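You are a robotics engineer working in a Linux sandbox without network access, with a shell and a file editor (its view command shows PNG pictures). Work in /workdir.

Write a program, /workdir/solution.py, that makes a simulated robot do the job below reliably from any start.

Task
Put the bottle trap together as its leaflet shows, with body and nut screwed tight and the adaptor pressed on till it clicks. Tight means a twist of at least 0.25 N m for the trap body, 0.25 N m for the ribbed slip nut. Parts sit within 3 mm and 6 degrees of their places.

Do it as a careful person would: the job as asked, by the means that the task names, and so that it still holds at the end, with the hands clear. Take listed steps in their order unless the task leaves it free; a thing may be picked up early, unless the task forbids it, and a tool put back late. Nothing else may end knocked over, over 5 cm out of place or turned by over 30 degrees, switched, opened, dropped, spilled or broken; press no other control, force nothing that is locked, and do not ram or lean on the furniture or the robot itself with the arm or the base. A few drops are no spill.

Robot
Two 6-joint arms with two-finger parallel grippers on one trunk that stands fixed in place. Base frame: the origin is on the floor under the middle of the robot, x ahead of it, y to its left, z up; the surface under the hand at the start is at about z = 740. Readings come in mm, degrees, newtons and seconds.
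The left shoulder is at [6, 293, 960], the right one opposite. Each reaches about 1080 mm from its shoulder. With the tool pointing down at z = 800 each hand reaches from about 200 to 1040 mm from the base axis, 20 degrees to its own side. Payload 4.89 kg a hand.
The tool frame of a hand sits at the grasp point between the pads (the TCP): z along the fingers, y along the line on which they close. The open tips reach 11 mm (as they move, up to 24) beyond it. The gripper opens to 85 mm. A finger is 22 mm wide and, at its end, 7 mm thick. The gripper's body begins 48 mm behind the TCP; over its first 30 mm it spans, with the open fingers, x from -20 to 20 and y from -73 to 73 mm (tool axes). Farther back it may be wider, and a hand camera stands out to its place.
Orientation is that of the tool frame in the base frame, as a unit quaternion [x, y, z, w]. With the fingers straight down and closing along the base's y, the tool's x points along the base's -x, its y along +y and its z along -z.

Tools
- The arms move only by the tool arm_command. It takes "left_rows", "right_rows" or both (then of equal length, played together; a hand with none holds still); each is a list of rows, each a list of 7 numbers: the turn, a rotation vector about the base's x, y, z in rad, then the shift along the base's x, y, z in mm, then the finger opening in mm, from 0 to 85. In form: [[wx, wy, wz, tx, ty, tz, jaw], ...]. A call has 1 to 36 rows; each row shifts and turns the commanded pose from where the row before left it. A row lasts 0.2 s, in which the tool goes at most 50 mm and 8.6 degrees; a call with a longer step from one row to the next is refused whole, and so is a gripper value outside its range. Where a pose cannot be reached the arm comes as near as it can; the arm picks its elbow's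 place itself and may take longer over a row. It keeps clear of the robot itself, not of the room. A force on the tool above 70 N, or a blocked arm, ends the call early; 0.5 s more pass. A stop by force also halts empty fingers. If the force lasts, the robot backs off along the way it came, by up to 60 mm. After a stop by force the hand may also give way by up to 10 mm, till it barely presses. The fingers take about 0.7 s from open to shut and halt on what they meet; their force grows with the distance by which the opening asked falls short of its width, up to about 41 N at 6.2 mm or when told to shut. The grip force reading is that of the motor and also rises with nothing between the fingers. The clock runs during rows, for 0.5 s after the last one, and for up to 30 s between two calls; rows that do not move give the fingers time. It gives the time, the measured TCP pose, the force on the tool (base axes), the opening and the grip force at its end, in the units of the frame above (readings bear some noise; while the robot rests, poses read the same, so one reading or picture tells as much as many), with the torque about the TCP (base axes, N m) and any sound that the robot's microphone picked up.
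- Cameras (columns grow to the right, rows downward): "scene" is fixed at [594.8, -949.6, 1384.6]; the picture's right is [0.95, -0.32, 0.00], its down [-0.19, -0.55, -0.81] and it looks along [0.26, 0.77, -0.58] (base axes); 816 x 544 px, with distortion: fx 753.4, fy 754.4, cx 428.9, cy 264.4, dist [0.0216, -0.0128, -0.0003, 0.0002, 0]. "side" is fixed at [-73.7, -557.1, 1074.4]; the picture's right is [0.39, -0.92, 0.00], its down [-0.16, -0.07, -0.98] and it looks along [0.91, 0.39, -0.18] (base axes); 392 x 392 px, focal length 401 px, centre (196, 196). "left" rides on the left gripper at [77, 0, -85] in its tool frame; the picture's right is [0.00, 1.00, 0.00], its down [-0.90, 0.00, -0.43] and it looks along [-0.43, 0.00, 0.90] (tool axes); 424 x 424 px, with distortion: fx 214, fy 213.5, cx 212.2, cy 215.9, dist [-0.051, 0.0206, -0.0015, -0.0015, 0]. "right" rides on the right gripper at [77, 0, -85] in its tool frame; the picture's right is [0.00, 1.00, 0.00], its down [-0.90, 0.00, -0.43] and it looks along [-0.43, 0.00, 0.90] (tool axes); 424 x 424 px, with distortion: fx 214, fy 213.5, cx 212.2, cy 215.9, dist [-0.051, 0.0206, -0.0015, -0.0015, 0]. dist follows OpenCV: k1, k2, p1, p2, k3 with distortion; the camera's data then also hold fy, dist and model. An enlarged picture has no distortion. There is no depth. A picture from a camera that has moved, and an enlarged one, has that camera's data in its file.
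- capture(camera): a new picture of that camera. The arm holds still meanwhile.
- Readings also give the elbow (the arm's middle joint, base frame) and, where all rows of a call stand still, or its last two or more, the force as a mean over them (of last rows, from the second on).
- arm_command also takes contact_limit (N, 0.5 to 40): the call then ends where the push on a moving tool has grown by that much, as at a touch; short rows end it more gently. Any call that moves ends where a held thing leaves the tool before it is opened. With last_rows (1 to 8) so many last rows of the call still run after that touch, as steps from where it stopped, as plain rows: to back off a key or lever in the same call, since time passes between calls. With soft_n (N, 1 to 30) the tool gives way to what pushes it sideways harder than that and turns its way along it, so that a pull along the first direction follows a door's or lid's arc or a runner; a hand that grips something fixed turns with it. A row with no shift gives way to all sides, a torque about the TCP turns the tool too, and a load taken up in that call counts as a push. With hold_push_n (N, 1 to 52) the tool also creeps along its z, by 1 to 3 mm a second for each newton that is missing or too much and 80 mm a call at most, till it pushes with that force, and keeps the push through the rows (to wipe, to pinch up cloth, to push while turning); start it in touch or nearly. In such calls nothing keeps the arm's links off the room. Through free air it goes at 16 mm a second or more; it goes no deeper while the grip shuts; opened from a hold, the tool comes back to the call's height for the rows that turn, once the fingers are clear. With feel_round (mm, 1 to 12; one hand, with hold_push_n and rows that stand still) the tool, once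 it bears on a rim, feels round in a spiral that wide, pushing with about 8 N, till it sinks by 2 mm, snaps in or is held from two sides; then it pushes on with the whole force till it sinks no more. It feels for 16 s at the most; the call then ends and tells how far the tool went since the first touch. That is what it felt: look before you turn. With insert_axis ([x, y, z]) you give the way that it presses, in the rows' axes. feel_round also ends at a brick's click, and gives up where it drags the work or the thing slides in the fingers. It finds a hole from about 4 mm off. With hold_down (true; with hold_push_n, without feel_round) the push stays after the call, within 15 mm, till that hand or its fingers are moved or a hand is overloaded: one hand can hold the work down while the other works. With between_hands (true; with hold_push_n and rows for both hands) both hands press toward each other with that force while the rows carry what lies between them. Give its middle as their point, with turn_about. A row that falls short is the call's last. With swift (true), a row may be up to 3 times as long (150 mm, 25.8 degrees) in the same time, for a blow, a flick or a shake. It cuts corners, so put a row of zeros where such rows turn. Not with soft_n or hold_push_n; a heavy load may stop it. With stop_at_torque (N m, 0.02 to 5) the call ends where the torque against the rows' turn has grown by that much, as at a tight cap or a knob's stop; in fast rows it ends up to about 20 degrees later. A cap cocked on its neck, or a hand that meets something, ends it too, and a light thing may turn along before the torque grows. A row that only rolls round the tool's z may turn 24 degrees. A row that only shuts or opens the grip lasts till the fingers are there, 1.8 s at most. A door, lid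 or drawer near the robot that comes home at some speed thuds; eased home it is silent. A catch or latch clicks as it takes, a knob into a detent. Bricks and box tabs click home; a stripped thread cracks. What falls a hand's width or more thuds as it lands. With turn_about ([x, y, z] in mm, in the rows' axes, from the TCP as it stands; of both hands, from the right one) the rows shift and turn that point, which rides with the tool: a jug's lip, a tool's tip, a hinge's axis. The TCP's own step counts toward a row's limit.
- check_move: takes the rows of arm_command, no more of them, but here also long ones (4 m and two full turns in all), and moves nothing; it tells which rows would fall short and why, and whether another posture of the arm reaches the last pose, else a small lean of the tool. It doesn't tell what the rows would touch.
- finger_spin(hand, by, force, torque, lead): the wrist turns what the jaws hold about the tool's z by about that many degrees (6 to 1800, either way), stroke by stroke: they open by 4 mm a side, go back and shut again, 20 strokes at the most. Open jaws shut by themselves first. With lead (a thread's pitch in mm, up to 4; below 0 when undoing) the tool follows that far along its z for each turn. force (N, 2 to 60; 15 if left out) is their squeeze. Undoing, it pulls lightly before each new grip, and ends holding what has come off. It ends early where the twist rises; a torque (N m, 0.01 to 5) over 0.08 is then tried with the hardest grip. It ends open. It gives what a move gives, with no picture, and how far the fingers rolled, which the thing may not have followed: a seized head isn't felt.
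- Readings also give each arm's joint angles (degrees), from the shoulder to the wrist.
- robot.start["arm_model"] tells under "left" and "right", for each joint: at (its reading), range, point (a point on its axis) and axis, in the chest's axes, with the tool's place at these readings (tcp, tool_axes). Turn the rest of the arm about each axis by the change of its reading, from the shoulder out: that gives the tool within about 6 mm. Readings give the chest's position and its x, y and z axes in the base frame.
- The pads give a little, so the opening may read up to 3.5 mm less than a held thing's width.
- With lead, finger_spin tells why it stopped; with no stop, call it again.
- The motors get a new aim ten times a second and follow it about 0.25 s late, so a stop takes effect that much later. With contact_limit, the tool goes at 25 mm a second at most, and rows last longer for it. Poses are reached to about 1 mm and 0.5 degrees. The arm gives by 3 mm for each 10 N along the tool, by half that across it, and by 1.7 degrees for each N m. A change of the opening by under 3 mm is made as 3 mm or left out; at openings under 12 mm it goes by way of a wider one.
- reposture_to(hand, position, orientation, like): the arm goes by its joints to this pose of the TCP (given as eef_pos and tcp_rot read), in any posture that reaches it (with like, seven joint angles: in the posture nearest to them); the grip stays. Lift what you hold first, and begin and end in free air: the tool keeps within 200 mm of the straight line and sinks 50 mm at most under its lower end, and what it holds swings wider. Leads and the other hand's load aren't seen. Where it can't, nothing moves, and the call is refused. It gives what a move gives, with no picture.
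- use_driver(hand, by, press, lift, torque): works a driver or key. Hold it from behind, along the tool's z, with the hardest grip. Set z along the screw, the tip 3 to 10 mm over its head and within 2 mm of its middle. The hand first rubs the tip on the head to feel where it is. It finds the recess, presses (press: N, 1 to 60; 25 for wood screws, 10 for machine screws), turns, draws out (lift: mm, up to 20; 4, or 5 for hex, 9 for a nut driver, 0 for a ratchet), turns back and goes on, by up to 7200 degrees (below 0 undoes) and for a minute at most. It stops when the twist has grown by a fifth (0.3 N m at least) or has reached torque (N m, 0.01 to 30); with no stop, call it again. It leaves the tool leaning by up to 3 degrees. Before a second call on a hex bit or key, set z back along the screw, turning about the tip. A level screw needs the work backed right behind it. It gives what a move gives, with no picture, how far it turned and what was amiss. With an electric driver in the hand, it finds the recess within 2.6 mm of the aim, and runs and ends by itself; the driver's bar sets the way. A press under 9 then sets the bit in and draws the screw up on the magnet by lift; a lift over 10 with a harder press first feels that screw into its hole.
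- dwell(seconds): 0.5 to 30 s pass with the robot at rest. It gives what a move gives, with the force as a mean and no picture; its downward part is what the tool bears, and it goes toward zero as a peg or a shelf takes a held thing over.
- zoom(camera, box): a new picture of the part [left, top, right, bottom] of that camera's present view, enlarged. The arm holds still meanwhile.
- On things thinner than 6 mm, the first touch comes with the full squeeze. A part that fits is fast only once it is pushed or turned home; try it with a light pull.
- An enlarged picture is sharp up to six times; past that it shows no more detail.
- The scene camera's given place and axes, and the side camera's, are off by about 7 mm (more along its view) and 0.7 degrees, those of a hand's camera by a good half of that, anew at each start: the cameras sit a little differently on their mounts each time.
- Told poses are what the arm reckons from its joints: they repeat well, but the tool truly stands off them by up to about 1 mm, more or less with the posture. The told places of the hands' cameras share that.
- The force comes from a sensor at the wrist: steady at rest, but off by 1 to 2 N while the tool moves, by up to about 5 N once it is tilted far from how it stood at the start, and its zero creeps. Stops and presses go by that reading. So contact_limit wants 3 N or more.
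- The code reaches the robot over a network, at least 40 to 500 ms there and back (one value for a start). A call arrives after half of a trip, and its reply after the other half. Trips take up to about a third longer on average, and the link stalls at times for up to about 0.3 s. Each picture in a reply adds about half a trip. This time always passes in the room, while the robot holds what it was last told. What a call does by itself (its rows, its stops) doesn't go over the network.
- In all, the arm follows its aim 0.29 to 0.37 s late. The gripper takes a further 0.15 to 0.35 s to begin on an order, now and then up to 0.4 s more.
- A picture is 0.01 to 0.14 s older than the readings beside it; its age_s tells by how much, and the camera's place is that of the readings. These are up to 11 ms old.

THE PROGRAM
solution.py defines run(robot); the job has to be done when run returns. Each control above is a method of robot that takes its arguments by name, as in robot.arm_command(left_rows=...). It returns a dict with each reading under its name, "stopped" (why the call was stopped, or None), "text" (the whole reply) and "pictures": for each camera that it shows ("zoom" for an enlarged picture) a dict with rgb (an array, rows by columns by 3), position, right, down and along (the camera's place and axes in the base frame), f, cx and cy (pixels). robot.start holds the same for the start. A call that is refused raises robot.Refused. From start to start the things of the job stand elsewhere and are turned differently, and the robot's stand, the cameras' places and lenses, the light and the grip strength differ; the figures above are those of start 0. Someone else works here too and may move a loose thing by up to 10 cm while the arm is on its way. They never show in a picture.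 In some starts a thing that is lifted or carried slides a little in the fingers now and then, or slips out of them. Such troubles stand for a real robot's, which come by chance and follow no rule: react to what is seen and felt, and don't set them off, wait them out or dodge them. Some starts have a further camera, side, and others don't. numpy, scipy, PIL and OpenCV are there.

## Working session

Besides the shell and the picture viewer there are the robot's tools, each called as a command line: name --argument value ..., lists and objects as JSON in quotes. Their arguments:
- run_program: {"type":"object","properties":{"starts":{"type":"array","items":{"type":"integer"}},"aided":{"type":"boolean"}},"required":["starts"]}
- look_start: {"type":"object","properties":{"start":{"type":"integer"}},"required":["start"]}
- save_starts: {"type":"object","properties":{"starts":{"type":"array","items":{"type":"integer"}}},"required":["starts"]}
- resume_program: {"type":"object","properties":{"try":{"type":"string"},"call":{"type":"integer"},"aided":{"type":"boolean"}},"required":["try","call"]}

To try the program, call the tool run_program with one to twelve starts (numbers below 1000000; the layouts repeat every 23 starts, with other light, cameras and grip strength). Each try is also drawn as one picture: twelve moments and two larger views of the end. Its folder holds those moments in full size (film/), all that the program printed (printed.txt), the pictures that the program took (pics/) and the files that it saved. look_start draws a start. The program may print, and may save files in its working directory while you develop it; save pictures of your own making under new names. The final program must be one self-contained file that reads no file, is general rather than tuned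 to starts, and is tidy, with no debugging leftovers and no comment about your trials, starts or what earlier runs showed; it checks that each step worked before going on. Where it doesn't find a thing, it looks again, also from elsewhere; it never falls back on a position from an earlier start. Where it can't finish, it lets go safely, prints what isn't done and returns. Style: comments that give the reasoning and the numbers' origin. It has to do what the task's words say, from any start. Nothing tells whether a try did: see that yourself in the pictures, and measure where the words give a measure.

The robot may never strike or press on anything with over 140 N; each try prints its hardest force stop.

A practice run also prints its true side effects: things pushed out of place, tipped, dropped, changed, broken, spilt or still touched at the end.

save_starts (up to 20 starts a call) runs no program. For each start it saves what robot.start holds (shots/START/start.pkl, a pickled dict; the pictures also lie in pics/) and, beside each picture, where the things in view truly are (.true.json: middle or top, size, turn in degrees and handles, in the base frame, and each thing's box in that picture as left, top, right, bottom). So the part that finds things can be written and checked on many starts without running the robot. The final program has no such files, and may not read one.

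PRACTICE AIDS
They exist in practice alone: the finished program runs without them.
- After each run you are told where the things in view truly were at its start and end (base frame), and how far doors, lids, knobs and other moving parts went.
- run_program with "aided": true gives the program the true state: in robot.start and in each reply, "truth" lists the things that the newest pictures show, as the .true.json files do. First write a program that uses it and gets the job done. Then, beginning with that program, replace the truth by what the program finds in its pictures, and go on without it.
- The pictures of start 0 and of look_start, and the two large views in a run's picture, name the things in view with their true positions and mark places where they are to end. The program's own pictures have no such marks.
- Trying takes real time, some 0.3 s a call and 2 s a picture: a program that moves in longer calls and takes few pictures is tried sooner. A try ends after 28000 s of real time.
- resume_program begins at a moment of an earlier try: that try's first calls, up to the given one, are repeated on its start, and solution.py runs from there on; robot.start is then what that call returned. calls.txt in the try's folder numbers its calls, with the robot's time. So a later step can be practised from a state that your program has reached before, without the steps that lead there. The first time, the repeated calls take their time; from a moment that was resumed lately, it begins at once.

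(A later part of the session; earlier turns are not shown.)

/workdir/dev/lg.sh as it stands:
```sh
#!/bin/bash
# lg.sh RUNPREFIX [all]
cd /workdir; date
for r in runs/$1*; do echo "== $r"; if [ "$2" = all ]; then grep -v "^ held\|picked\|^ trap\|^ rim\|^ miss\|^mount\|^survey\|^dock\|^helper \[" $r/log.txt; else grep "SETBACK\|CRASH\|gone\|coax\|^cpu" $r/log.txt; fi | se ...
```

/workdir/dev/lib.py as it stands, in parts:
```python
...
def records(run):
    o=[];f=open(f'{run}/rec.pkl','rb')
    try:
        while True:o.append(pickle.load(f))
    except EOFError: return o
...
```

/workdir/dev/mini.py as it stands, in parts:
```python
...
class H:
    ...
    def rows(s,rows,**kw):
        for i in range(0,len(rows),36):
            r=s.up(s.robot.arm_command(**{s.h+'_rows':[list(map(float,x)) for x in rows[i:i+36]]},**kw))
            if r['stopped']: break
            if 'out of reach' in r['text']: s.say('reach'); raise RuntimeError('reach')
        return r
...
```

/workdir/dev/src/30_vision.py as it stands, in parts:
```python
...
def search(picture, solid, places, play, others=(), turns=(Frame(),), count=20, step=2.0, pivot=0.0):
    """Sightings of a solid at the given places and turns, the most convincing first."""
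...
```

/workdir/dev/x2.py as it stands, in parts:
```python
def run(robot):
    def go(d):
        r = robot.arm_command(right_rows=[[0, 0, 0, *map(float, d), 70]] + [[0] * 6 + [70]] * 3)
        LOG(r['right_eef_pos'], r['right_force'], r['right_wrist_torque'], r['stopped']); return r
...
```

```bash
cd /workdir/dev; ./lg.sh 031
```

```text
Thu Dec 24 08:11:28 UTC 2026
== runs/031_start46
SETBACK the bowl is not in the fingers | #30 t78 z804.2 F[0.1, -0.3, 0] g68.0/0   {bowl [835, -147] y-31.0 t0 [740, 796]}
SETBACK stopped in row 7 (right hand): the held thing left the tool; the commanded pose is now the measured one | #176 t363 z955.1 F[-0.1, 0.1, 0.3] g36.4/1  the held thing left the too {'heard': 'thud'} {nut [
SETBACK the fingers met something on their way to the adaptor | #207 t473 z817.6 F[2, 0.2, 2.3] g65.6/0  touch  {adaptor [664, -232] y77.0 t0 [740, 776]}
SETBACK the adaptor is out of the hand's reach | #212 t477 z1009.9 F[0.1, 0.2, -0.1] g85.2/0   {adaptor [664, -232] y77.0 t0 [740, 776]}
SETBACK the adaptor is out of the hand's reach | #213 t477 z1009.9 F[0.1, 0.2, -0.1] g85.2/0   {adaptor [664, -232] y77.0 t0 [740, 776]}
SETBACK the adaptor is out of the hand's reach | #214 t477 z1009.9 F[0.1, 0.2, -0.1] g85.2/0   {adaptor [664, -232] y77.0 t0 [740, 776]}
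SETBACK the adaptor is out of the hand's reach | #215 t477 z1009.9 F[0.1, 0.2, -0.1] g85.2/0   {adaptor [664, -232] y77.0 t0 [740, 776]}
SETBACK the adaptor is out of the hand's reach | #216 t477 z1009.9 F[0.1, 0.2, -0.1] g85.2/0   {adaptor [664, -232] y77.0 t0 [740, 776]}
SETBACK the adaptor is out of the hand's reach | #217 t477 z1009.9 F[0.1, 0.2, -0.1] g85.2/0   {adaptor [664, -232] y77.0 t0 [740, 776]}
cpu 74.17
== runs/031_start47
cpu 51.62
== runs/031_start48
 gone sieve (0.00 0.04)
SETBACK something has been moved | #21 t62 z868.5 F[0.2, -0.3, 0] g65.1/0   {bowl [913, -191] y-8.0 t0 [740, 796]}
SETBACK stopped in row 8 (right hand): the held thing left the tool; the commanded pose is now the measured one | #116 t236 z932.2 F[0.2, -0.3, 0.3] g7.1/2  the held thing left the too {'heard': 'thud'} {body [
SETBACK stopped in row 7 (right hand): the held thing left the tool; the commanded pose is now the measured one | #193 t417 z973.5 F[0.4, -0.5, -0.6] g8.4/2  the held thing left the too {'heard': 'thud'} {nut [
cpu 64.20
== runs/031_start50
SETBACK the fingers met something on their way to the bowl | #23 t64 z812.5 F[-0.4, 0.7, 1.9] g68.3/0  touch  {bowl [712, -221] y140.0 t0 [740, 796]}
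SETBACK stopped in row 5 (right hand): the held thing left the tool; the commanded pose is now the measured one | #108 t210 z932.2 F[-0.5, -0.2, -0.5] g0.0/20  the held thing left the too  {body [1031, -285] y8
SETBACK the body is out of the hand's reach | #111 t212 z1010.5 F[-0.3, -0.6, -0.5] g84.7/0   {body [1013, -286] y78.0 t90 [728, 805]}
SETBACK the body is out of the hand's reach | #112 t212 z1010.5 F[-0.3, -0.6, -0.5] g84.7/0   {body [1013, -286] y78.0 t90 [728, 805]}
SETBACK the body is out of the hand's reach | #113 t212 z1010.5 F[-0.3, -0.6, -0.5] g84.7/0   {body [1013, -286] y78.0 t90 [728, 805]}
SETBACK the body is out of the hand's reach | #114 t212 z1010.5 F[-0.3, -0.6, -0.5] g84.7/0   {body [1013, -286] y78.0 t90 [728, 805]}
SETBACK the body is out of the hand's reach | #115 t212 z1010.5 F[-0.3, -0.6, -0.5] g84.7/0   {body [1013, -286] y78.0 t90 [728, 805]}
SETBACK the body is out of the hand's reach | #116 t212 z1010.5 F[-0.3, -0.6, -0.5] g84.7/0   {body [1013, -286] y78.0 t90 [728, 805]}
cpu 50.15
== runs/031_start51
cpu 52.63
== runs/031_start52
 gone bowl None
SETBACK something has been moved | #51 t134 z930.1 F[-0.7, 1.1, -0.3] g68.7/0   {bowl [740, -228] y32.0 t0 [740, 796]}
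SETBACK stopped in row 7 (right hand): the held thing left the tool; the commanded pose is now the measured one | #93 t247 z924.4 F[-0.9, 0.8, -0.1] g0.0/27  the held thing left the too {'heard': 'thud'} {sieve
SETBACK stopped in row 4 (right hand): the held thing left the tool; the commanded pose is now the measured one | #217 t570 z888.1 F[-1.3, 0.5, -0.7] g0.0/4  the held thing left the too  {nut [670, -355] y-120.
cpu 68.32
```

View /workdir/runs/031_start46/film.png

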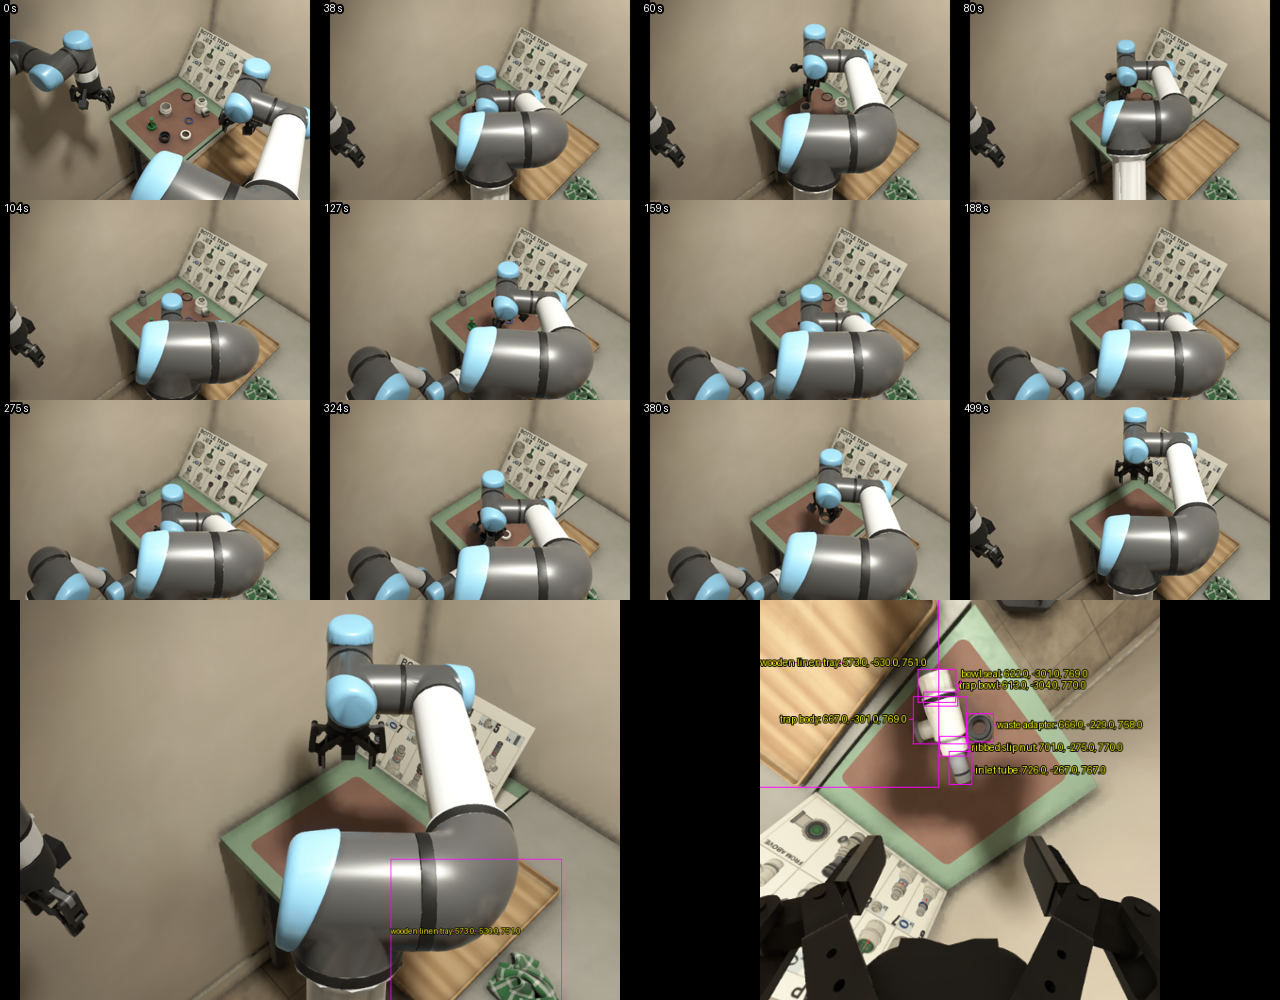

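```bash
cd /workdir; awk '/picked nut/{f=1} f' runs/031_start46/log.txt | cut -c1-260 | head -40; cat dev/rr.py; cat dev/lib.py
```

```text
picked nut [-0.16 -0.24 0.17] lean 0.04 roll -56.06 | #174 t359 z775.0 F[0.1, 0.1, 0] Tz0.02 g49.2/28  
SETBACK stopped in row 7 (right hand): the held thing left the tool; the commanded pose is now the measured one | #176 t363 z955.1 F[-0.1, 0.1, 0.3] Tz-0.01 g36.4/1  the held thing left the too {'heard': 'thud'} {nut [666, -326] y-159.0 t0 [740, 763]}
 seeking ['nut']
picked nut [0.29 0.19 0.4 ] lean 0.01 roll -71.17 | #185 t376 z774.7 F[0.2, -0.1, 0.6] Tz0.01 g48.8/28  
 trap (0.14 0.63 1.00 [-0.24 -0.01 -0.06] 0.36) v24
 rim tube 0.61 [ -1.18 -0.25 188.76] 0.84
 held nut 0.65 0.65 moved [-0.2 0.18 0.12] axis [-0.08 -0.45] v25
 held nut 0.65 0.65 moved [-0.03 -0.03 0.04] axis [-0.04 -0.37] v26
put nut proud 34.01 [ -0.81 0.03 148.81] | #193 t387 z923.6 F[0.4, 0.2, -0.3] Tz0.01 g48.4/27  
put nut proud 9.61 [ -0.61 -0.37 124.41] | #194 t390 z899.2 F[0.1, -0.2, 0.1] Tz0.02 g48.4/27  
put nut proud 0.11 [ -0.41 -0.17 114.91] | #195 t392 z889.7 F[-1.1, -0.3, 5.1] Tz0.02 g48.4/26  
spin the twist at the wrist rose to the torque asked for 742.00 None 884.20 {bowl [564, -261] y-39.0 t0 [740, 796]} {nut [563, -261] y-173.0 t0 [849, 872]}
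 gauge nut -0.78 | #201 t466 z894.4 F[-0.1, 0.2, 1.4] Tz0.02 g37.6/0  the force on the tool chang  {nut [563, -261] y-173.0 t0 [849, 872]}
SETBACK the fingers met something on their way to the adaptor | #207 t473 z817.6 F[2, 0.2, 2.3] Tz0.02 g65.6/0  the force on the tool chang  {adaptor [664, -232] y77.0 t0 [740, 776]}
 seeking ['adaptor']
 seeking ['adaptor']
SETBACK the adaptor is out of the hand's reach | #212 t477 z1009.9 F[0.1, 0.2, -0.1] Tz0.00 g85.2/0   {adaptor [664, -232] y77.0 t0 [740, 776]}
SETBACK the adaptor is out of the hand's reach | #213 t477 z1009.9 F[0.1, 0.2, -0.1] Tz0.00 g85.2/0   {adaptor [664, -232] y77.0 t0 [740, 776]}
SETBACK the adaptor is out of the hand's reach | #214 t477 z1009.9 F[0.1, 0.2, -0.1] Tz0.00 g85.2/0   {adaptor [664, -232] y77.0 t0 [740, 776]}
SETBACK the adaptor is out of the hand's reach | #215 t477 z1009.9 F[0.1, 0.2, -0.1] Tz0.00 g85.2/0   {adaptor [664, -232] y77.0 t0 [740, 776]}
SETBACK the adaptor is out of the hand's reach | #216 t477 z1009.9 F[0.1, 0.2, -0.1] Tz0.00 g85.2/0   {adaptor [664, -232] y77.0 t0 [740, 776]}
SETBACK the adaptor is out of the hand's reach | #217 t477 z1009.9 F[0.1, 0.2, -0.1] Tz0.00 g85.2/0   {adaptor [664, -232] y77.0 t0 [740, 776]}
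cpu 74.17
from lib import *
run=glob.glob('/workdir/runs/%s*'%sys.argv[1])[0];R=records(run)
for k in range(int(sys.argv[2]),min(len(R),int(sys.argv[3])+1)):
    c,kw,r=R[k];s=next((x for x in('left','right') if x+'_rows' in kw or kw.get('hand')==x),None)
    if not s: print(k,c,kw.get('camera'));continue
    print(k,c[:6],s[0],len(kw.get(s+'_rows',[])),'t%.0f'%r['time_s'],r[s+'_eef_pos'],r[s+'_force'],r[s+'_wrist_torque'],r[s+'_finger_gap'],(r['stopped'] or '')[:90],r.get('heard',''),[l[:200] for l in r['text'].split('\n') if 'reach' in l])
import glob,sys,time,pickle,os
os.environ['OPENBLAS_NUM_THREADS']='1'
from common import load,loadpic,tframe
for _f in sorted(glob.glob('/workdir/dev/src/*.py')): exec(compile(open(_f).read(),_f,'exec'))
LOG=lambda *a,**k:None
np.set_printoptions(precision=2,suppress=True,linewidth=200)
BY={p.name:p for p in PARTS}
def truths(th):
    o={}
    for k,t in th.items():
        n=k.split()[-1]
        if n in BY:
            f=Frame(t['centre'][:2]+[TABLE],about('z',t['yaw']))
            o[BY[n]]=f+(-14.2*f.x if n=='body' else 0)
    return o
def overlay(pic,items,W=600,crop=True,sp=2):
    im=(np.exp(pic.log)-20).clip(0,255)[:,:,::-1]
    qs=[]
    for s,f in items:
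        P,q,n=pic.trace(s,f,sp);qs.append((q,in_sight(pic,P,[x for x in items if x[0] is not s])))
    if crop and qs: a=np.vstack([q for q,_ in qs]);lo=a.min(0)-10;hi=a.max(0)+10
    else: lo=np.zeros(2);hi=pic.size
    k=W/(hi-lo).max();m=(lo+hi)/2
    im=cv2.warpAffine(im,np.array([[k,0,W/2-k*m[0]],[0,k,W/2-k*m[1]]]),(W,W),flags=cv2.INTER_CUBIC).clip(0,255)
    im=(255*(im/255.)**.65).astype(np.uint8)
    for q,ok in qs:
        for (u,v),o in zip(((q-m)*k+W/2).clip(-99,W+99),ok): cv2.circle(im,(int(u*16),int(v*16)),10,(0,255,255) if o else (0,0,255),-1,cv2.LINE_AA,4)
    return im
def sheet(ims,cols,out='/workdir/dev/m1.png'):
    ims=list(ims)
    while len(ims)%cols: ims.append(ims[0]*0)
    cv2.imwrite(out,np.vstack([np.hstack(ims[k:k+cols]) for k in range(0,len(ims),cols)]))
class Fake:
    def __init__(s,start): s.start=start
def boxes_on(im,pic,pose,gap,k=1,n=7):
    for j,(lo,hi) in enumerate(zip(*hand_boxes(gap))):
        if j>=n: break
        for m in (1,-1):
            C=grid(*zip(lo,hi));q=pic.pixels(pose.out(C*[1,m,1]))*k
            for a in range(8):
                for b in (1,2,4):
                    if not a&b and not(lo[1]<0 and b!=2 and not a&2): cv2.line(im,tuple(q[a].astype(int)),tuple(q[a|b].astype(int)),[(0,255,255),(255,0,255),(0,255,0)][j%3],1,cv2.LINE_AA)
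    return im
def loadv(run,n):
    d=pickle.load(open(f'{run}/v{n}.pkl','rb'));tool=Frame(*d['tool']);cam=Frame(*d['cam']);eye=tool.into(cam.p)
    pic=Picture(dict(rgb=d['rgb'],f=d['f'],cx=d['c'][0]+.5,cy=d['c'][1]+.5),cam,lambda P:Hand(d['gap']).hides(tool.into(P),eye))
    sol=BY.get(d['name']) or [j for j in (joined(PARTS[:k]) for k in range(2,9)) if len(j.pieces)==d['n']][0]
    return pic,sol,Frame(*d['frame']),tool,d['gap']
def records(run):
    o=[];f=open(f'{run}/rec.pkl','rb')
    try:
        while True:o.append(pickle.load(f))
    except EOFError: return o
def mount_of(run):
    import re
    R0=pickle.load(open(f'{run}/rec.pkl','rb'))[2];j=Handler(Fake(R0))
    l=[x for x in open(f'{run}/log.txt') if x.startswith('mount')][0];x=np.array(re.search(r'\[(.*?)\]',l).group(1).split(),float)
    j.arm.mount=j.arm.mount@Frame(x[:3],rotation(np.radians(x[3:])));return j
def glances(run):
    j=mount_of(run);a=j.arm
    for k,(c,kw,r) in enumerate(records(run)):
        if a.side+'_eef_pos' in r: a.note(r)
        if c=='capture' and kw['camera']==a.side and r.get('truth'):
            a.robot=type('R',(),{'capture':staticmethod(lambda camera,r=r:r)})
            yield k,j,a.picture(),{t['name']:t for t in r['truth']}
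```

```bash
cd /workdir/dev; python rr.py 031_start46 196 222 | cut -c1-200; python - <<'E'
from lib import *
R=records('/workdir/runs/031_start46')
for k in range(196,len(R)):
    c,kw,r=R[k]
    if r.get('truth'): print(k,c,[(t['name'].split()[-1],t['centre'],t.get('tilt')) for t in r['truth'] if t['name'].split()[-1] in('bowl','tube','adaptor')], r.get('left_finger_gap'))
for k in (196,197,207): print(R[k][2]['text'][:900])
E
```

```text
196 arm_co r 2 t393 [564.8, -262.1, 889.8] [-0.3, -0.3, 0.4] [0.03, -0.02, 0.03] 48.4   []
197 finger r 0 t458 [564.7, -262.4, 884.2] [-0.1, -0.1, 0.2] [0.01, 0.0, -0.01] 72.4 the twist at the wrist rose to the torque asked for  []
198 capture right
199 arm_co r 5 t460 [563.9, -262.5, 967.7] [-0.1, -0.1, 0.1] [0.0, -0.01, 0.0] 65.6   []
200 arm_co r 2 t461 [563.9, -262.4, 966.7] [0.0, -0.1, -0.2] [0.0, 0.01, 0.0] 37.2   []
201 arm_co r 21 t466 [565.1, -262.4, 894.4] [-0.1, 0.2, 1.4] [-0.04, -0.05, 0.02] 37.6 stopped in row 21 (right hand): the force on the tool changed by as much as was asked; the  []
202 capture right
203 arm_co r 4 t468 [564.3, -262.4, 968.4] [0.1, 0.0, -0.3] [-0.02, 0.01, 0.0] 37.6   []
204 arm_co r 6 t470 [665.6, -232.5, 867.7] [0.0, -0.1, 0.0] [0.0, 0.0, 0.02] 66.8   []
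205 capture right
206 arm_co r 4 t472 [668.2, -233.3, 818.5] [7.5, -1.6, 24.6] [-0.2, 1.42, 0.17] 65.6   []
207 arm_co r 11 t473 [668.9, -233.2, 817.6] [2.0, 0.2, 2.3] [-0.07, 0.28, 0.02] 65.6 stopped in row 3 (right hand): the force on the tool changed by as much as was asked; the   []
208 capture right
209 arm_co r 4 t475 [670.6, -232.7, 868.4] [-0.1, 0.1, -0.2] [-0.04, -0.02, -0.01] 65.6   []
210 arm_co r 7 t477 [714.0, -263.6, 1009.9] [0.1, 0.2, -0.1] [-0.05, 0.02, 0.0] 85.2   []
211 capture right
212 zoom scene
213 capture right
214 capture right
215 capture right
216 capture right
217 capture right
218 capture right
219 arm_co r 6 t491 [713.8, -263.6, 1069.8] [0.1, 0.1, -0.2] [-0.04, 0.03, -0.01] 85.2   []
220 arm_co l 3 t492 [555.7, -254.0, 754.5] [-1.6, 1.0, 2.7] [0.21, 0.19, 0.04] 70.0   []
221 arm_co l 7 t494 [506.8, -205.6, 773.5] [-1.3, 1.0, 2.3] [0.17, 0.16, -0.02] 70.0   []
222 arm_co l 19 t499 [329.1, 150.6, 1099.2] [0.5, -0.1, 0.4] [0.04, 0.06, 0.01] 70.0   []
196 arm_command [('bowl', [565.0, -262.0, 768.0], 0), ('tube', [564.0, -262.0, 884.0], 0), ('adaptor', [664.0, -232.0, 758.0], 0)] 52.0
197 finger_spin [('bowl', [564.0, -261.0, 768.0], 0), ('tube', [563.0, -261.0, 884.0], 0), ('adaptor', [664.0, -232.0, 758.0], 0)] 51.6
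198 capture [('bowl', [564.0, -261.0, 768.0], 0), ('tube', [563.0, -261.0, 884.0], 0), ('adaptor', [664.0, -232.0, 758.0], 0)] None
199 arm_command [('bowl', [564.0, -261.0, 768.0], 0), ('tube', [563.0, -261.0, 884.0], 0), ('adaptor', [664.0, -232.0, 758.0], 0)] 51.6
200 arm_command [('bowl', [564.0, -261.0, 768.0], 0), ('tube', [563.0, -261.0, 884.0], 0), ('adaptor', [664.0, -232.0, 758.0], 0)] 51.6
201 arm_command [('bowl', [564.0, -261.0, 768.0], 0), ('tube', [563.0, -261.0, 884.0], 0), ('adaptor', [664.0, -232.0, 758.0], 0)] 51.6
202 capture [('bowl', [564.0, -261.0, 768.0], 0), ('tube', [563.0, -261.0, 884.0], 0), ('adaptor', [664.0, -232.0, 758.0], 0)] None
203 arm_command [('bowl', [564.0, -261.0, 768.0], 0), ('tube', [563.0, -261.0, 884.0], 0), ('adaptor', [664.0, -232.0, 758.0], 0)] 51.6
204 arm_command [('bowl', [570.0, -261.0, 779.0], 22), ('tube', [611.0, -242.0, 886.0], 24), ('adaptor', [664.0, -232.0, 758.0], 0)] 55.6
205 capture [('bowl', [570.0, -260.0, 779.0], 22), ('tube', [611.0, -242.0, 886.0], 23), ('adaptor', [664.0, -232.0, 758.0], 0)] None
206 arm_command [('bowl', [570.0, -260.0, 777.0], 24), ('tube', [615.0, -242.0, 882.0], 25), ('adaptor', [664.0, -232.0, 758.0], 0)] 56.0
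207 arm_command [('bowl', [570.0, -261.0, 777.0], 23), ('tube', [613.0, -245.0, 884.0], 23), ('adaptor', [664.0, -232.0, 758.0], 0)] 55.6
208 capture [('bowl', [570.0, -261.0, 777.0], 23), ('tube', [612.0, -245.0, 884.0], 23), ('adaptor', [664.0, -232.0, 758.0], 0)] None
209 arm_command [('bowl', [570.0, -261.0, 778.0], 23), ('tube', [614.0, -245.0, 884.0], 23), ('adaptor', [664.0, -232.0, 758.0], 0)] 55.2
210 arm_command [('bowl', [570.0, -261.0, 778.0], 23), ('tube', [613.0, -245.0, 884.0], 23), ('adaptor', [664.0, -232.0, 758.0], 0)] 55.2
211 capture [('bowl', [570.0, -261.0, 778.0], 23), ('tube', [613.0, -245.0, 884.0], 23), ('adaptor', [664.0, -232.0, 758.0], 0)] None
212 zoom [('bowl', [570.0, -261.0, 778.0], 23), ('tube', [613.0, -245.0, 884.0], 23), ('adaptor', [664.0, -232.0, 758.0], 0)] None
213 capture [('bowl', [570.0, -261.0, 778.0], 23), ('tube', [614.0, -245.0, 884.0], 23), ('adaptor', [664.0, -232.0, 758.0], 0)] None
214 capture [('bowl', [570.0, -261.0, 778.0], 23), ('tube', [614.0, -245.0, 884.0], 23), ('adaptor', [664.0, -232.0, 758.0], 0)] None
215 capture [('bowl', [570.0, -261.0, 778.0], 23), ('tube', [614.0, -245.0, 884.0], 23), ('adaptor', [664.0, -232.0, 758.0], 0)] None
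216 capture [('bowl', [570.0, -261.0, 778.0], 23), ('tube', [614.0, -245.0, 884.0], 23), ('adaptor', [664.0, -232.0, 758.0], 0)] None
217 capture [('bowl', [570.0, -261.0, 778.0], 23), ('tube', [614.0, -245.0, 884.0], 23), ('adaptor', [664.0, -232.0, 758.0], 0)] None
218 capture [('bowl', [570.0, -261.0, 778.0], 23), ('tube', [614.0, -245.0, 884.0], 23), ('adaptor', [664.0, -232.0, 758.0], 0)] None
219 arm_command [('bowl', [570.0, -261.0, 778.0], 23), ('tube', [614.0, -245.0, 884.0], 23), ('adaptor', [664.0, -232.0, 758.0], 0)] 55.2
220 arm_command [('bowl', [613.0, -304.0, 770.0], 90), ('tube', [726.0, -267.0, 767.0], 94), ('adaptor', [666.0, -229.0, 758.0], 0)] 70.0
221 arm_command [('bowl', [613.0, -304.0, 770.0], 90), ('tube', [726.0, -267.0, 767.0], 94), ('adaptor', [666.0, -229.0, 758.0], 0)] 70.0
222 arm_command [('bowl', [613.0, -304.0, 770.0], 90), ('tube', [726.0, -267.0, 767.0], 94), ('adaptor', [666.0, -229.0, 758.0], 0)] 70.0
time_s: 393.4
left_eef_pos: [556.2, -253.9, 756.5]
left_tcp_rot: [0.296, 0.707, -0.246, 0.594]
left_force: [-1.4, 1.4, 2.0]
left_wrist_torque: [0.11, 0.16, 0.02]
left_finger_gap: 52.0
left_gripper_force: 27.3
left_joint angles: [44.1, 76.5, 0.0, 80.0, 236.5, 88.8, -0.4]
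left_elbow: [351.9, 127.9, 1058.8]
right_eef_pos: [564.8, -262.1, 889.8]
right_tcp_rot: [0.384, 0.924, -0.003, 0.001]
right_force: [-0.3, -0.3, 0.4]
right_wrist_torque: [0.03, -0.02, 0.03]
right_finger_gap: 48.4
right_gripper_force: 26.9
right_joint angles: [2.9, 14.0, 0.0, 113.8, 127.7, 90.4, 47.9]
right_elbow: [162.1, -408.1, 1372.0]
right joints allow a turn about the tool's z of: [120.0, -220.0]
chest position: [0.0, -0.0, 960.0]
chest axes: [[1.0, 0.0, 0.0], [0.0, 1.0, 0.0], [0.0, 0.0, 1.0]]
time_s: 458.0
left_eef_pos: [556.2, -253.8, 756.4]
left_tcp_rot: [0.297, 0.706, -0.246, 0.594]
left_force: [-1.3, 1.6, 2.7]
left_mean force: [-1.57, 1.2, 2.55]
left_wrist_torque: [0.21, 0.21, -0.02]
left_finger_gap: 51.6
left_gripper_force: 27.4
left_joint angles: [44.1, 76.5, 0.0, 80.0, 236.5, 88.8, -0.5]
left_elbow: [351.9, 127.9, 1058.8]
right_eef_pos: [564.7, -262.4, 884.2]
right_tcp_rot: [0.195, 0.981, -0.002, 0.002]
right_force: [-0.1, -0.1, 0.2]
right_mean force: [0.1, 0.13, 0.08]
right_wrist_torque: [0.01, 0.0, -0.01]
right_finger_gap: 72.4
right_gripper_force: 0.0
right_joint angles: [2.8, 14.4, 0.0, 114.4, 129.0, 90.4, 25.3]
right_elbow: [165.0, -408.1, 1372.0]
chest position: [0.0, -0.0, 960.0]
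chest axes: [[1.0, 0.0, 0.0], [0.0, 1.0, 0.0], [0.0, 0.0, 1.0]]
fingers rolled: 742.0
strokes: 7
stopped: the twist at the wrist rose to the torque asked for
time_s: 473.2
left_eef_pos: [555.2, -254.1, 754.3]
left_tcp_rot: [0.295, 0.705, -0.249, 0.595]
left_force: [-3.1, 0.6, 2.4]
left_wrist_torque: [0.18, 0.11, 0.02]
left_finger_gap: 55.6
left_gripper_force: 25.8
left_joint angles: [44.1, 76.9, 0.0, 79.7, 236.9, 88.7, -0.2]
left_elbow: [352.0, 127.1, 1055.9]
right_eef_pos: [668.9, -233.2, 817.6]
right_tcp_rot: [0.256, 0.966, -0.009, -0.019]
right_force: [2.0, 0.2, 2.3]
right_wrist_torque: [-0.07, 0.28, 0.02]
right_finger_gap: 65.6
right_gripper_force: 0.1
right_joint angles: [5.0, 33.3, 0.0, 96.6, 127.4, 90.2, 34.7]
right_elbow: [291.9, -393.0, 1314.9]
right joints allow a turn about the tool's z of: [140.0, -210.0]
chest position: [0.1, -0.0, 960.0]
chest axes: [[1.0, 0.0, -0.0001], [0.0, 1.0, 0.0], [0.0001, 0.0, 1.0]]
stopped in row 3 (right hand): the force on the tool changed by as much as was asked; the commanded pose now lies on the ro
```

```bash
cd /workdir/dev; python rr.py 031_start50 103 112 | cut -c1-200; awk '/picked body/{f=1} f' ../runs/031_start50/log.txt | cut -c1-300 | head -5; python - <<'E'
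from lib import *
for run in sorted(glob.glob('/workdir/runs/03[01]_*')):
  R=records(run)
  for k,(c,kw,r) in enumerate(R):
    if 'left the tool' in (r.get('stopped') or ''):
        import re
        n=int(re.search(r'row (\d+)',r['stopped']).group(1)); rows=np.array(kw['right_rows'])
        p=[x for x in R[:k] if 'right_eef_pos' in x[2]][-1][2]
        t0={t['name']:t for t in p['truth']}
        ch=[(t['name'],t0[t['name']]['centre'],t['centre'],t.get('tilt')) for t in R[k+3][2].get('truth',[]) if t['name'] in t0 and np.abs(np.subtract(t['centre'],t0[t['name']]['centre'])).max()>3]
        print(run[-12:],k,'row',n,'of',len(rows),'sum',rows[:n,3:6].sum(0),'moved',np.subtract(r['right_eef_pos'],p['right_eef_pos']),ch)
E
```

```text
103 capture right
104 arm_co r 2 t201 [939.3, -354.1, 851.2] [-0.2, 0.0, 0.2] [0.01, -0.01, 0.01] 54.7   []
105 arm_co r 7 t203 [939.5, -353.8, 828.6] [-0.4, 0.0, 0.0] [0.03, -0.05, 0.02] 54.7   []
106 arm_co r 3 t205 [939.5, -353.8, 828.7] [-0.3, 0.0, 0.2] [0.01, -0.03, 0.02] 40.1   []
107 arm_co r 3 t206 [939.5, -354.1, 836.8] [-0.5, 0.0, -1.5] [0.02, -0.07, 0.01] 40.1   []
108 arm_co r 12 t210 [885.3, -327.9, 932.2] [-0.5, -0.2, -0.5] [0.05, -0.05, 0.0] 0.0 stopped in row 5 (right hand): the held thing left the tool; the commanded pose is now the  []
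109 capture right
110 arm_co r 7 t212 [781.2, -187.6, 1010.5] [-0.3, -0.6, -0.5] [0.1, -0.04, 0.0] 84.7   []
111 capture right
112 capture right
picked body [-0.15 0.48 -0.56] lean 0.10 roll -47.94 | #106 t205 z828.7 F[-0.3, 0, 0.2] Tz0.02 g40.1/25  
SETBACK stopped in row 5 (right hand): the held thing left the tool; the commanded pose is now the measured one | #108 t210 z932.2 F[-0.5, -0.2, -0.5] Tz0.00 g0.0/20  the held thing left the too  {body [1031, -285] y86.0 t117 [715, 828]}
 seeking ['body']
SETBACK the body is out of the hand's reach | #111 t212 z1010.5 F[-0.3, -0.6, -0.5] Tz0.00 g84.7/0   {body [1013, -286] y78.0 t90 [728, 805]}
SETBACK the body is out of the hand's reach | #112 t212 z1010.5 F[-0.3, -0.6, -0.5] Tz0.00 g84.7/0   {body [1013, -286] y78.0 t90 [728, 805]}
/031_start46 176 row 7 of 8 sum [-65.49   9.72 195.91] moved [-50.    7.5 172.1] [('ribbed slip nut', [687.0, -328.0, 759.0], [666.0, -326.0, 752.0], 0)]
/031_start48 116 row 8 of 11 sum [-84.04 137.8   96.5 ] moved [-76.3 125.1  95.9] [('trap body', [929.0, -403.0, 788.0], [886.0, -337.0, 780.0], 0)]
/031_start48 193 row 7 of 8 sum [-39.84  65.64 196.12] moved [-37.6  62.6 189.8] [('ribbed slip nut', [849.0, -263.0, 759.0], [773.0, -246.0, 752.0], 0)]
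/031_start50 108 row 5 of 12 sum [-60.56  29.72  95.76] moved [-54.2  26.2  95.4] [('trap body', [928.0, -346.0, 788.0], [1013.0, -286.0, 767.0], 90)]
/031_start52 93 row 7 of 17 sum [-5.09 20.85 96.47] moved [-3.6 16.1 96.5] [('scrap sieve', [775.0, -318.0, 783.0], [774.0, -314.0, 775.0], 0)]
/031_start52 217 row 4 of 10 sum [ 14.98  20.07 112.73] moved [  7.8  11.1 105. ] [('ribbed slip nut', [664.0, -375.0, 759.0], [670.0, -355.0, 752.0], 0)]
```

View /workdir/runs/031_start50/film.png

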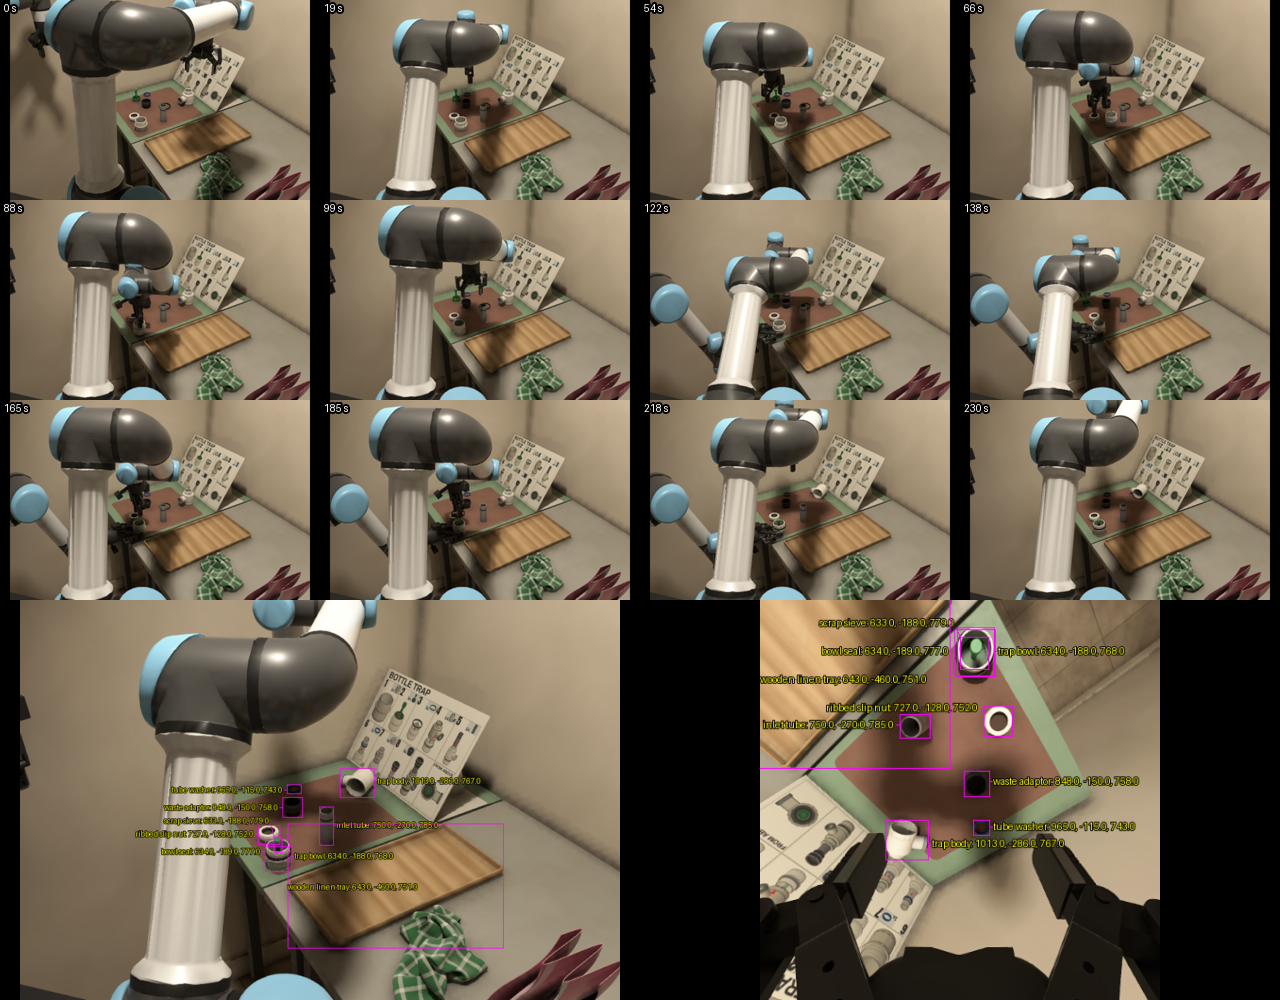

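```bash
cd /workdir/dev; cp -r src src_old3; cat t_plan.py; grep -n "travel(\|\.opening" src/*.py | cut -c1-170
```

```text
"""kinematic dry run of the planner: t_plan.py [seed] [starts...]"""
from lib import *
import lib
seed=int(sys.argv[1]) if len(sys.argv)>1 else 0
class Sim:
    def __init__(s,d):
        s.start=d;s.P={a:Frame(d[a+'_eef_pos'],Rotation.from_quat(d[a+'_tcp_rot']).as_matrix()) for a in('left','right')};s.q={a:90 for a in s.P};s.g={a:85 for a in s.P};s.t=0
    def rep(s):
        r=dict(stopped=None,text='')
        for a,p in s.P.items(): r.update({a+'_eef_pos':p.p,a+'_tcp_rot':Rotation.from_matrix(p.R).as_quat(),a+'_finger_gap':s.g[a],a+'_force':[0,0,0],a+'_wrist_torque':[0,0,0],a+'_joint angles':[0,0,0,0,0,s.q[a],0]})
        return r
    def arm_command(s,**k):
        for a in s.P:
            for r in k.get(a+'_rows',[]):
                assert length(r[:3])<np.radians(8.6) or length(r[:2])<1e-6
                s.P[a]=Frame(s.P[a].p+r[3:6],rotation(r[:3])@s.P[a].R);s.t+=.2
                s.g[a]=r[6] if r[6]>0 else (52 if a==s.j.helper.side else s.w)
        s.t+=.8;return s.rep()
    def reposture_to(s,hand,position,orientation,like):
        s.P[hand]=Frame(position,Rotation.from_quat(orientation).as_matrix());s.q[hand]=-90;return s.rep()
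class Dry(Assembler):
    def glance(s): return list(s.things)
    def measure_held(s): return True
    def pick(s,solid,grip,pose):
        s.robot.w=grip.width
        if angle(pose.z,-UP)>1 or s.moving: o.append('%s%d'%(solid.name,round(angle(pose.z,-UP))))
        super().pick(solid,grip,pose)
    moving=False
    def rehome(s,*a):
        s.moving=True
        try: super().rehome(*a)
        finally: s.moving=False
    def travel(s,g):
        if s.moving and s.held: o.append('^')
        super().travel(g)
    def look_at_trap(s): pass
    def find_outlet(s): pass
    def gauge(s,p): s.withdraw();s.over_trap(SEATS[p]+p.height,GRIPS[p].width-12);s.withdraw();return 0
    def on_trap(s,p,part,**k):
        import types;return types.SimpleNamespace(frame=s.things[s.trap]+SEATS[part]*UP,support=1,merit=1,shown=1)
    def screw(s,p): s.arm.fingers(60);return True
    click=screw
Arm.picture=lambda *a:None
for st in map(int,sys.argv[2:]) if len(sys.argv)>2 else range(23):
    d,th=load(st);T=truths(th);r=Sim(d);j=r.j=Dry(r);j.things.update(T);t=time.time();o=[]
    rng=np.random.default_rng([seed,st])
    for _ in range(200 if seed else 0):
        p=PARTS[rng.integers(8)];f=j.things[p]+np.r_[rng.normal(size=2)*40,0]
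        if (abs(j.bench.mat.into(f.p)[:2])<MAT_HALF).all() and length(f.p[:2])<1060 and all(length(f.p-g.p)>p.reach+q.reach+10 for q,g in j.bench.others(p)):
            j.things[p]=f
            if rng.random()<.3: break
    try:
        j.helper.move(j.helper.posed([330,.36*j.helper.base[1],1100],0));j.travel(j.home(0,950));j.moor();o.append('dock%+d/%d r%d t%d'%(j.bench.mat.into(j.things[BOWL].p)[1],heading(j.helper.pose.z@j.bench.mat.R),j.helper.roll(j.helper.pose),j.bench.off_table(j.helper.limbs(j.helper.pose)).min()))
        for part in PARTS[1:]: j.add(part)
        j.travel(j.home(0,TABLE+330))
    except Setback as e: o.append('!!!!!! '+str(e))
    print(st,j.arm.side[0],*o,'| %.0fs cpu %.0f'%(r.t,time.time()-t),flush=True)
src/35_arm.py:64:        self.opening = min(85.0, self.gap)
src/35_arm.py:145:            batch = [[*map(float, row), float(self.opening)] for row in rows[k:k + 36]]
src/35_arm.py:199:        self.opening = opening
src/60_job.py:81:    def travel(self, goal):
src/60_job.py:84:        gap = arm.gap if self.held else arm.opening
src/60_job.py:123:        self.arm.opening = 85.0
src/60_job.py:125:            self.travel(self.home(roll, height))
src/60_job.py:148:                self.travel(pose)
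src/60_job.py:198:        arm.opening = grip.loose
src/60_job.py:199:        self.travel(self.bench.approach(solid, pose)[0])
src/60_job.py:293:                    self.travel(pose + 12 * UP)
src/70_assembly.py:119:        self.travel(cheapest([(pose.x @ mat.y, pose) for pose in lookouts]))
src/70_assembly.py:122:        helper.opening, self.way_back = 70.0, [dock.before, dock.above, helper.pose]
src/70_assembly.py:181:        self.travel(cheapest([(abs(arm.roll(pose) - arm.roll(arm.pose)) + 400 * (self.bench.clearance(arm, pose, arm.gap) < 5),
src/70_assembly.py:210:        self.travel(cheapest(options))
src/70_assembly.py:274:        arm.opening = opening
src/70_assembly.py:275:        self.travel(goal + trap.z * (self.trap.height + 14 - height))
src/70_assembly.py:295:        if arm.opening > 0 or arm.gap < SHUT or abs(slid) > 2.5:
src/70_assembly.py:309:        arm.opening = GRIPS[part].loose
src/70_assembly.py:389:        for step in (self.empty_hand, lambda: self.travel(self.home(0, TABLE + 330)), self.dismiss_helper):
```

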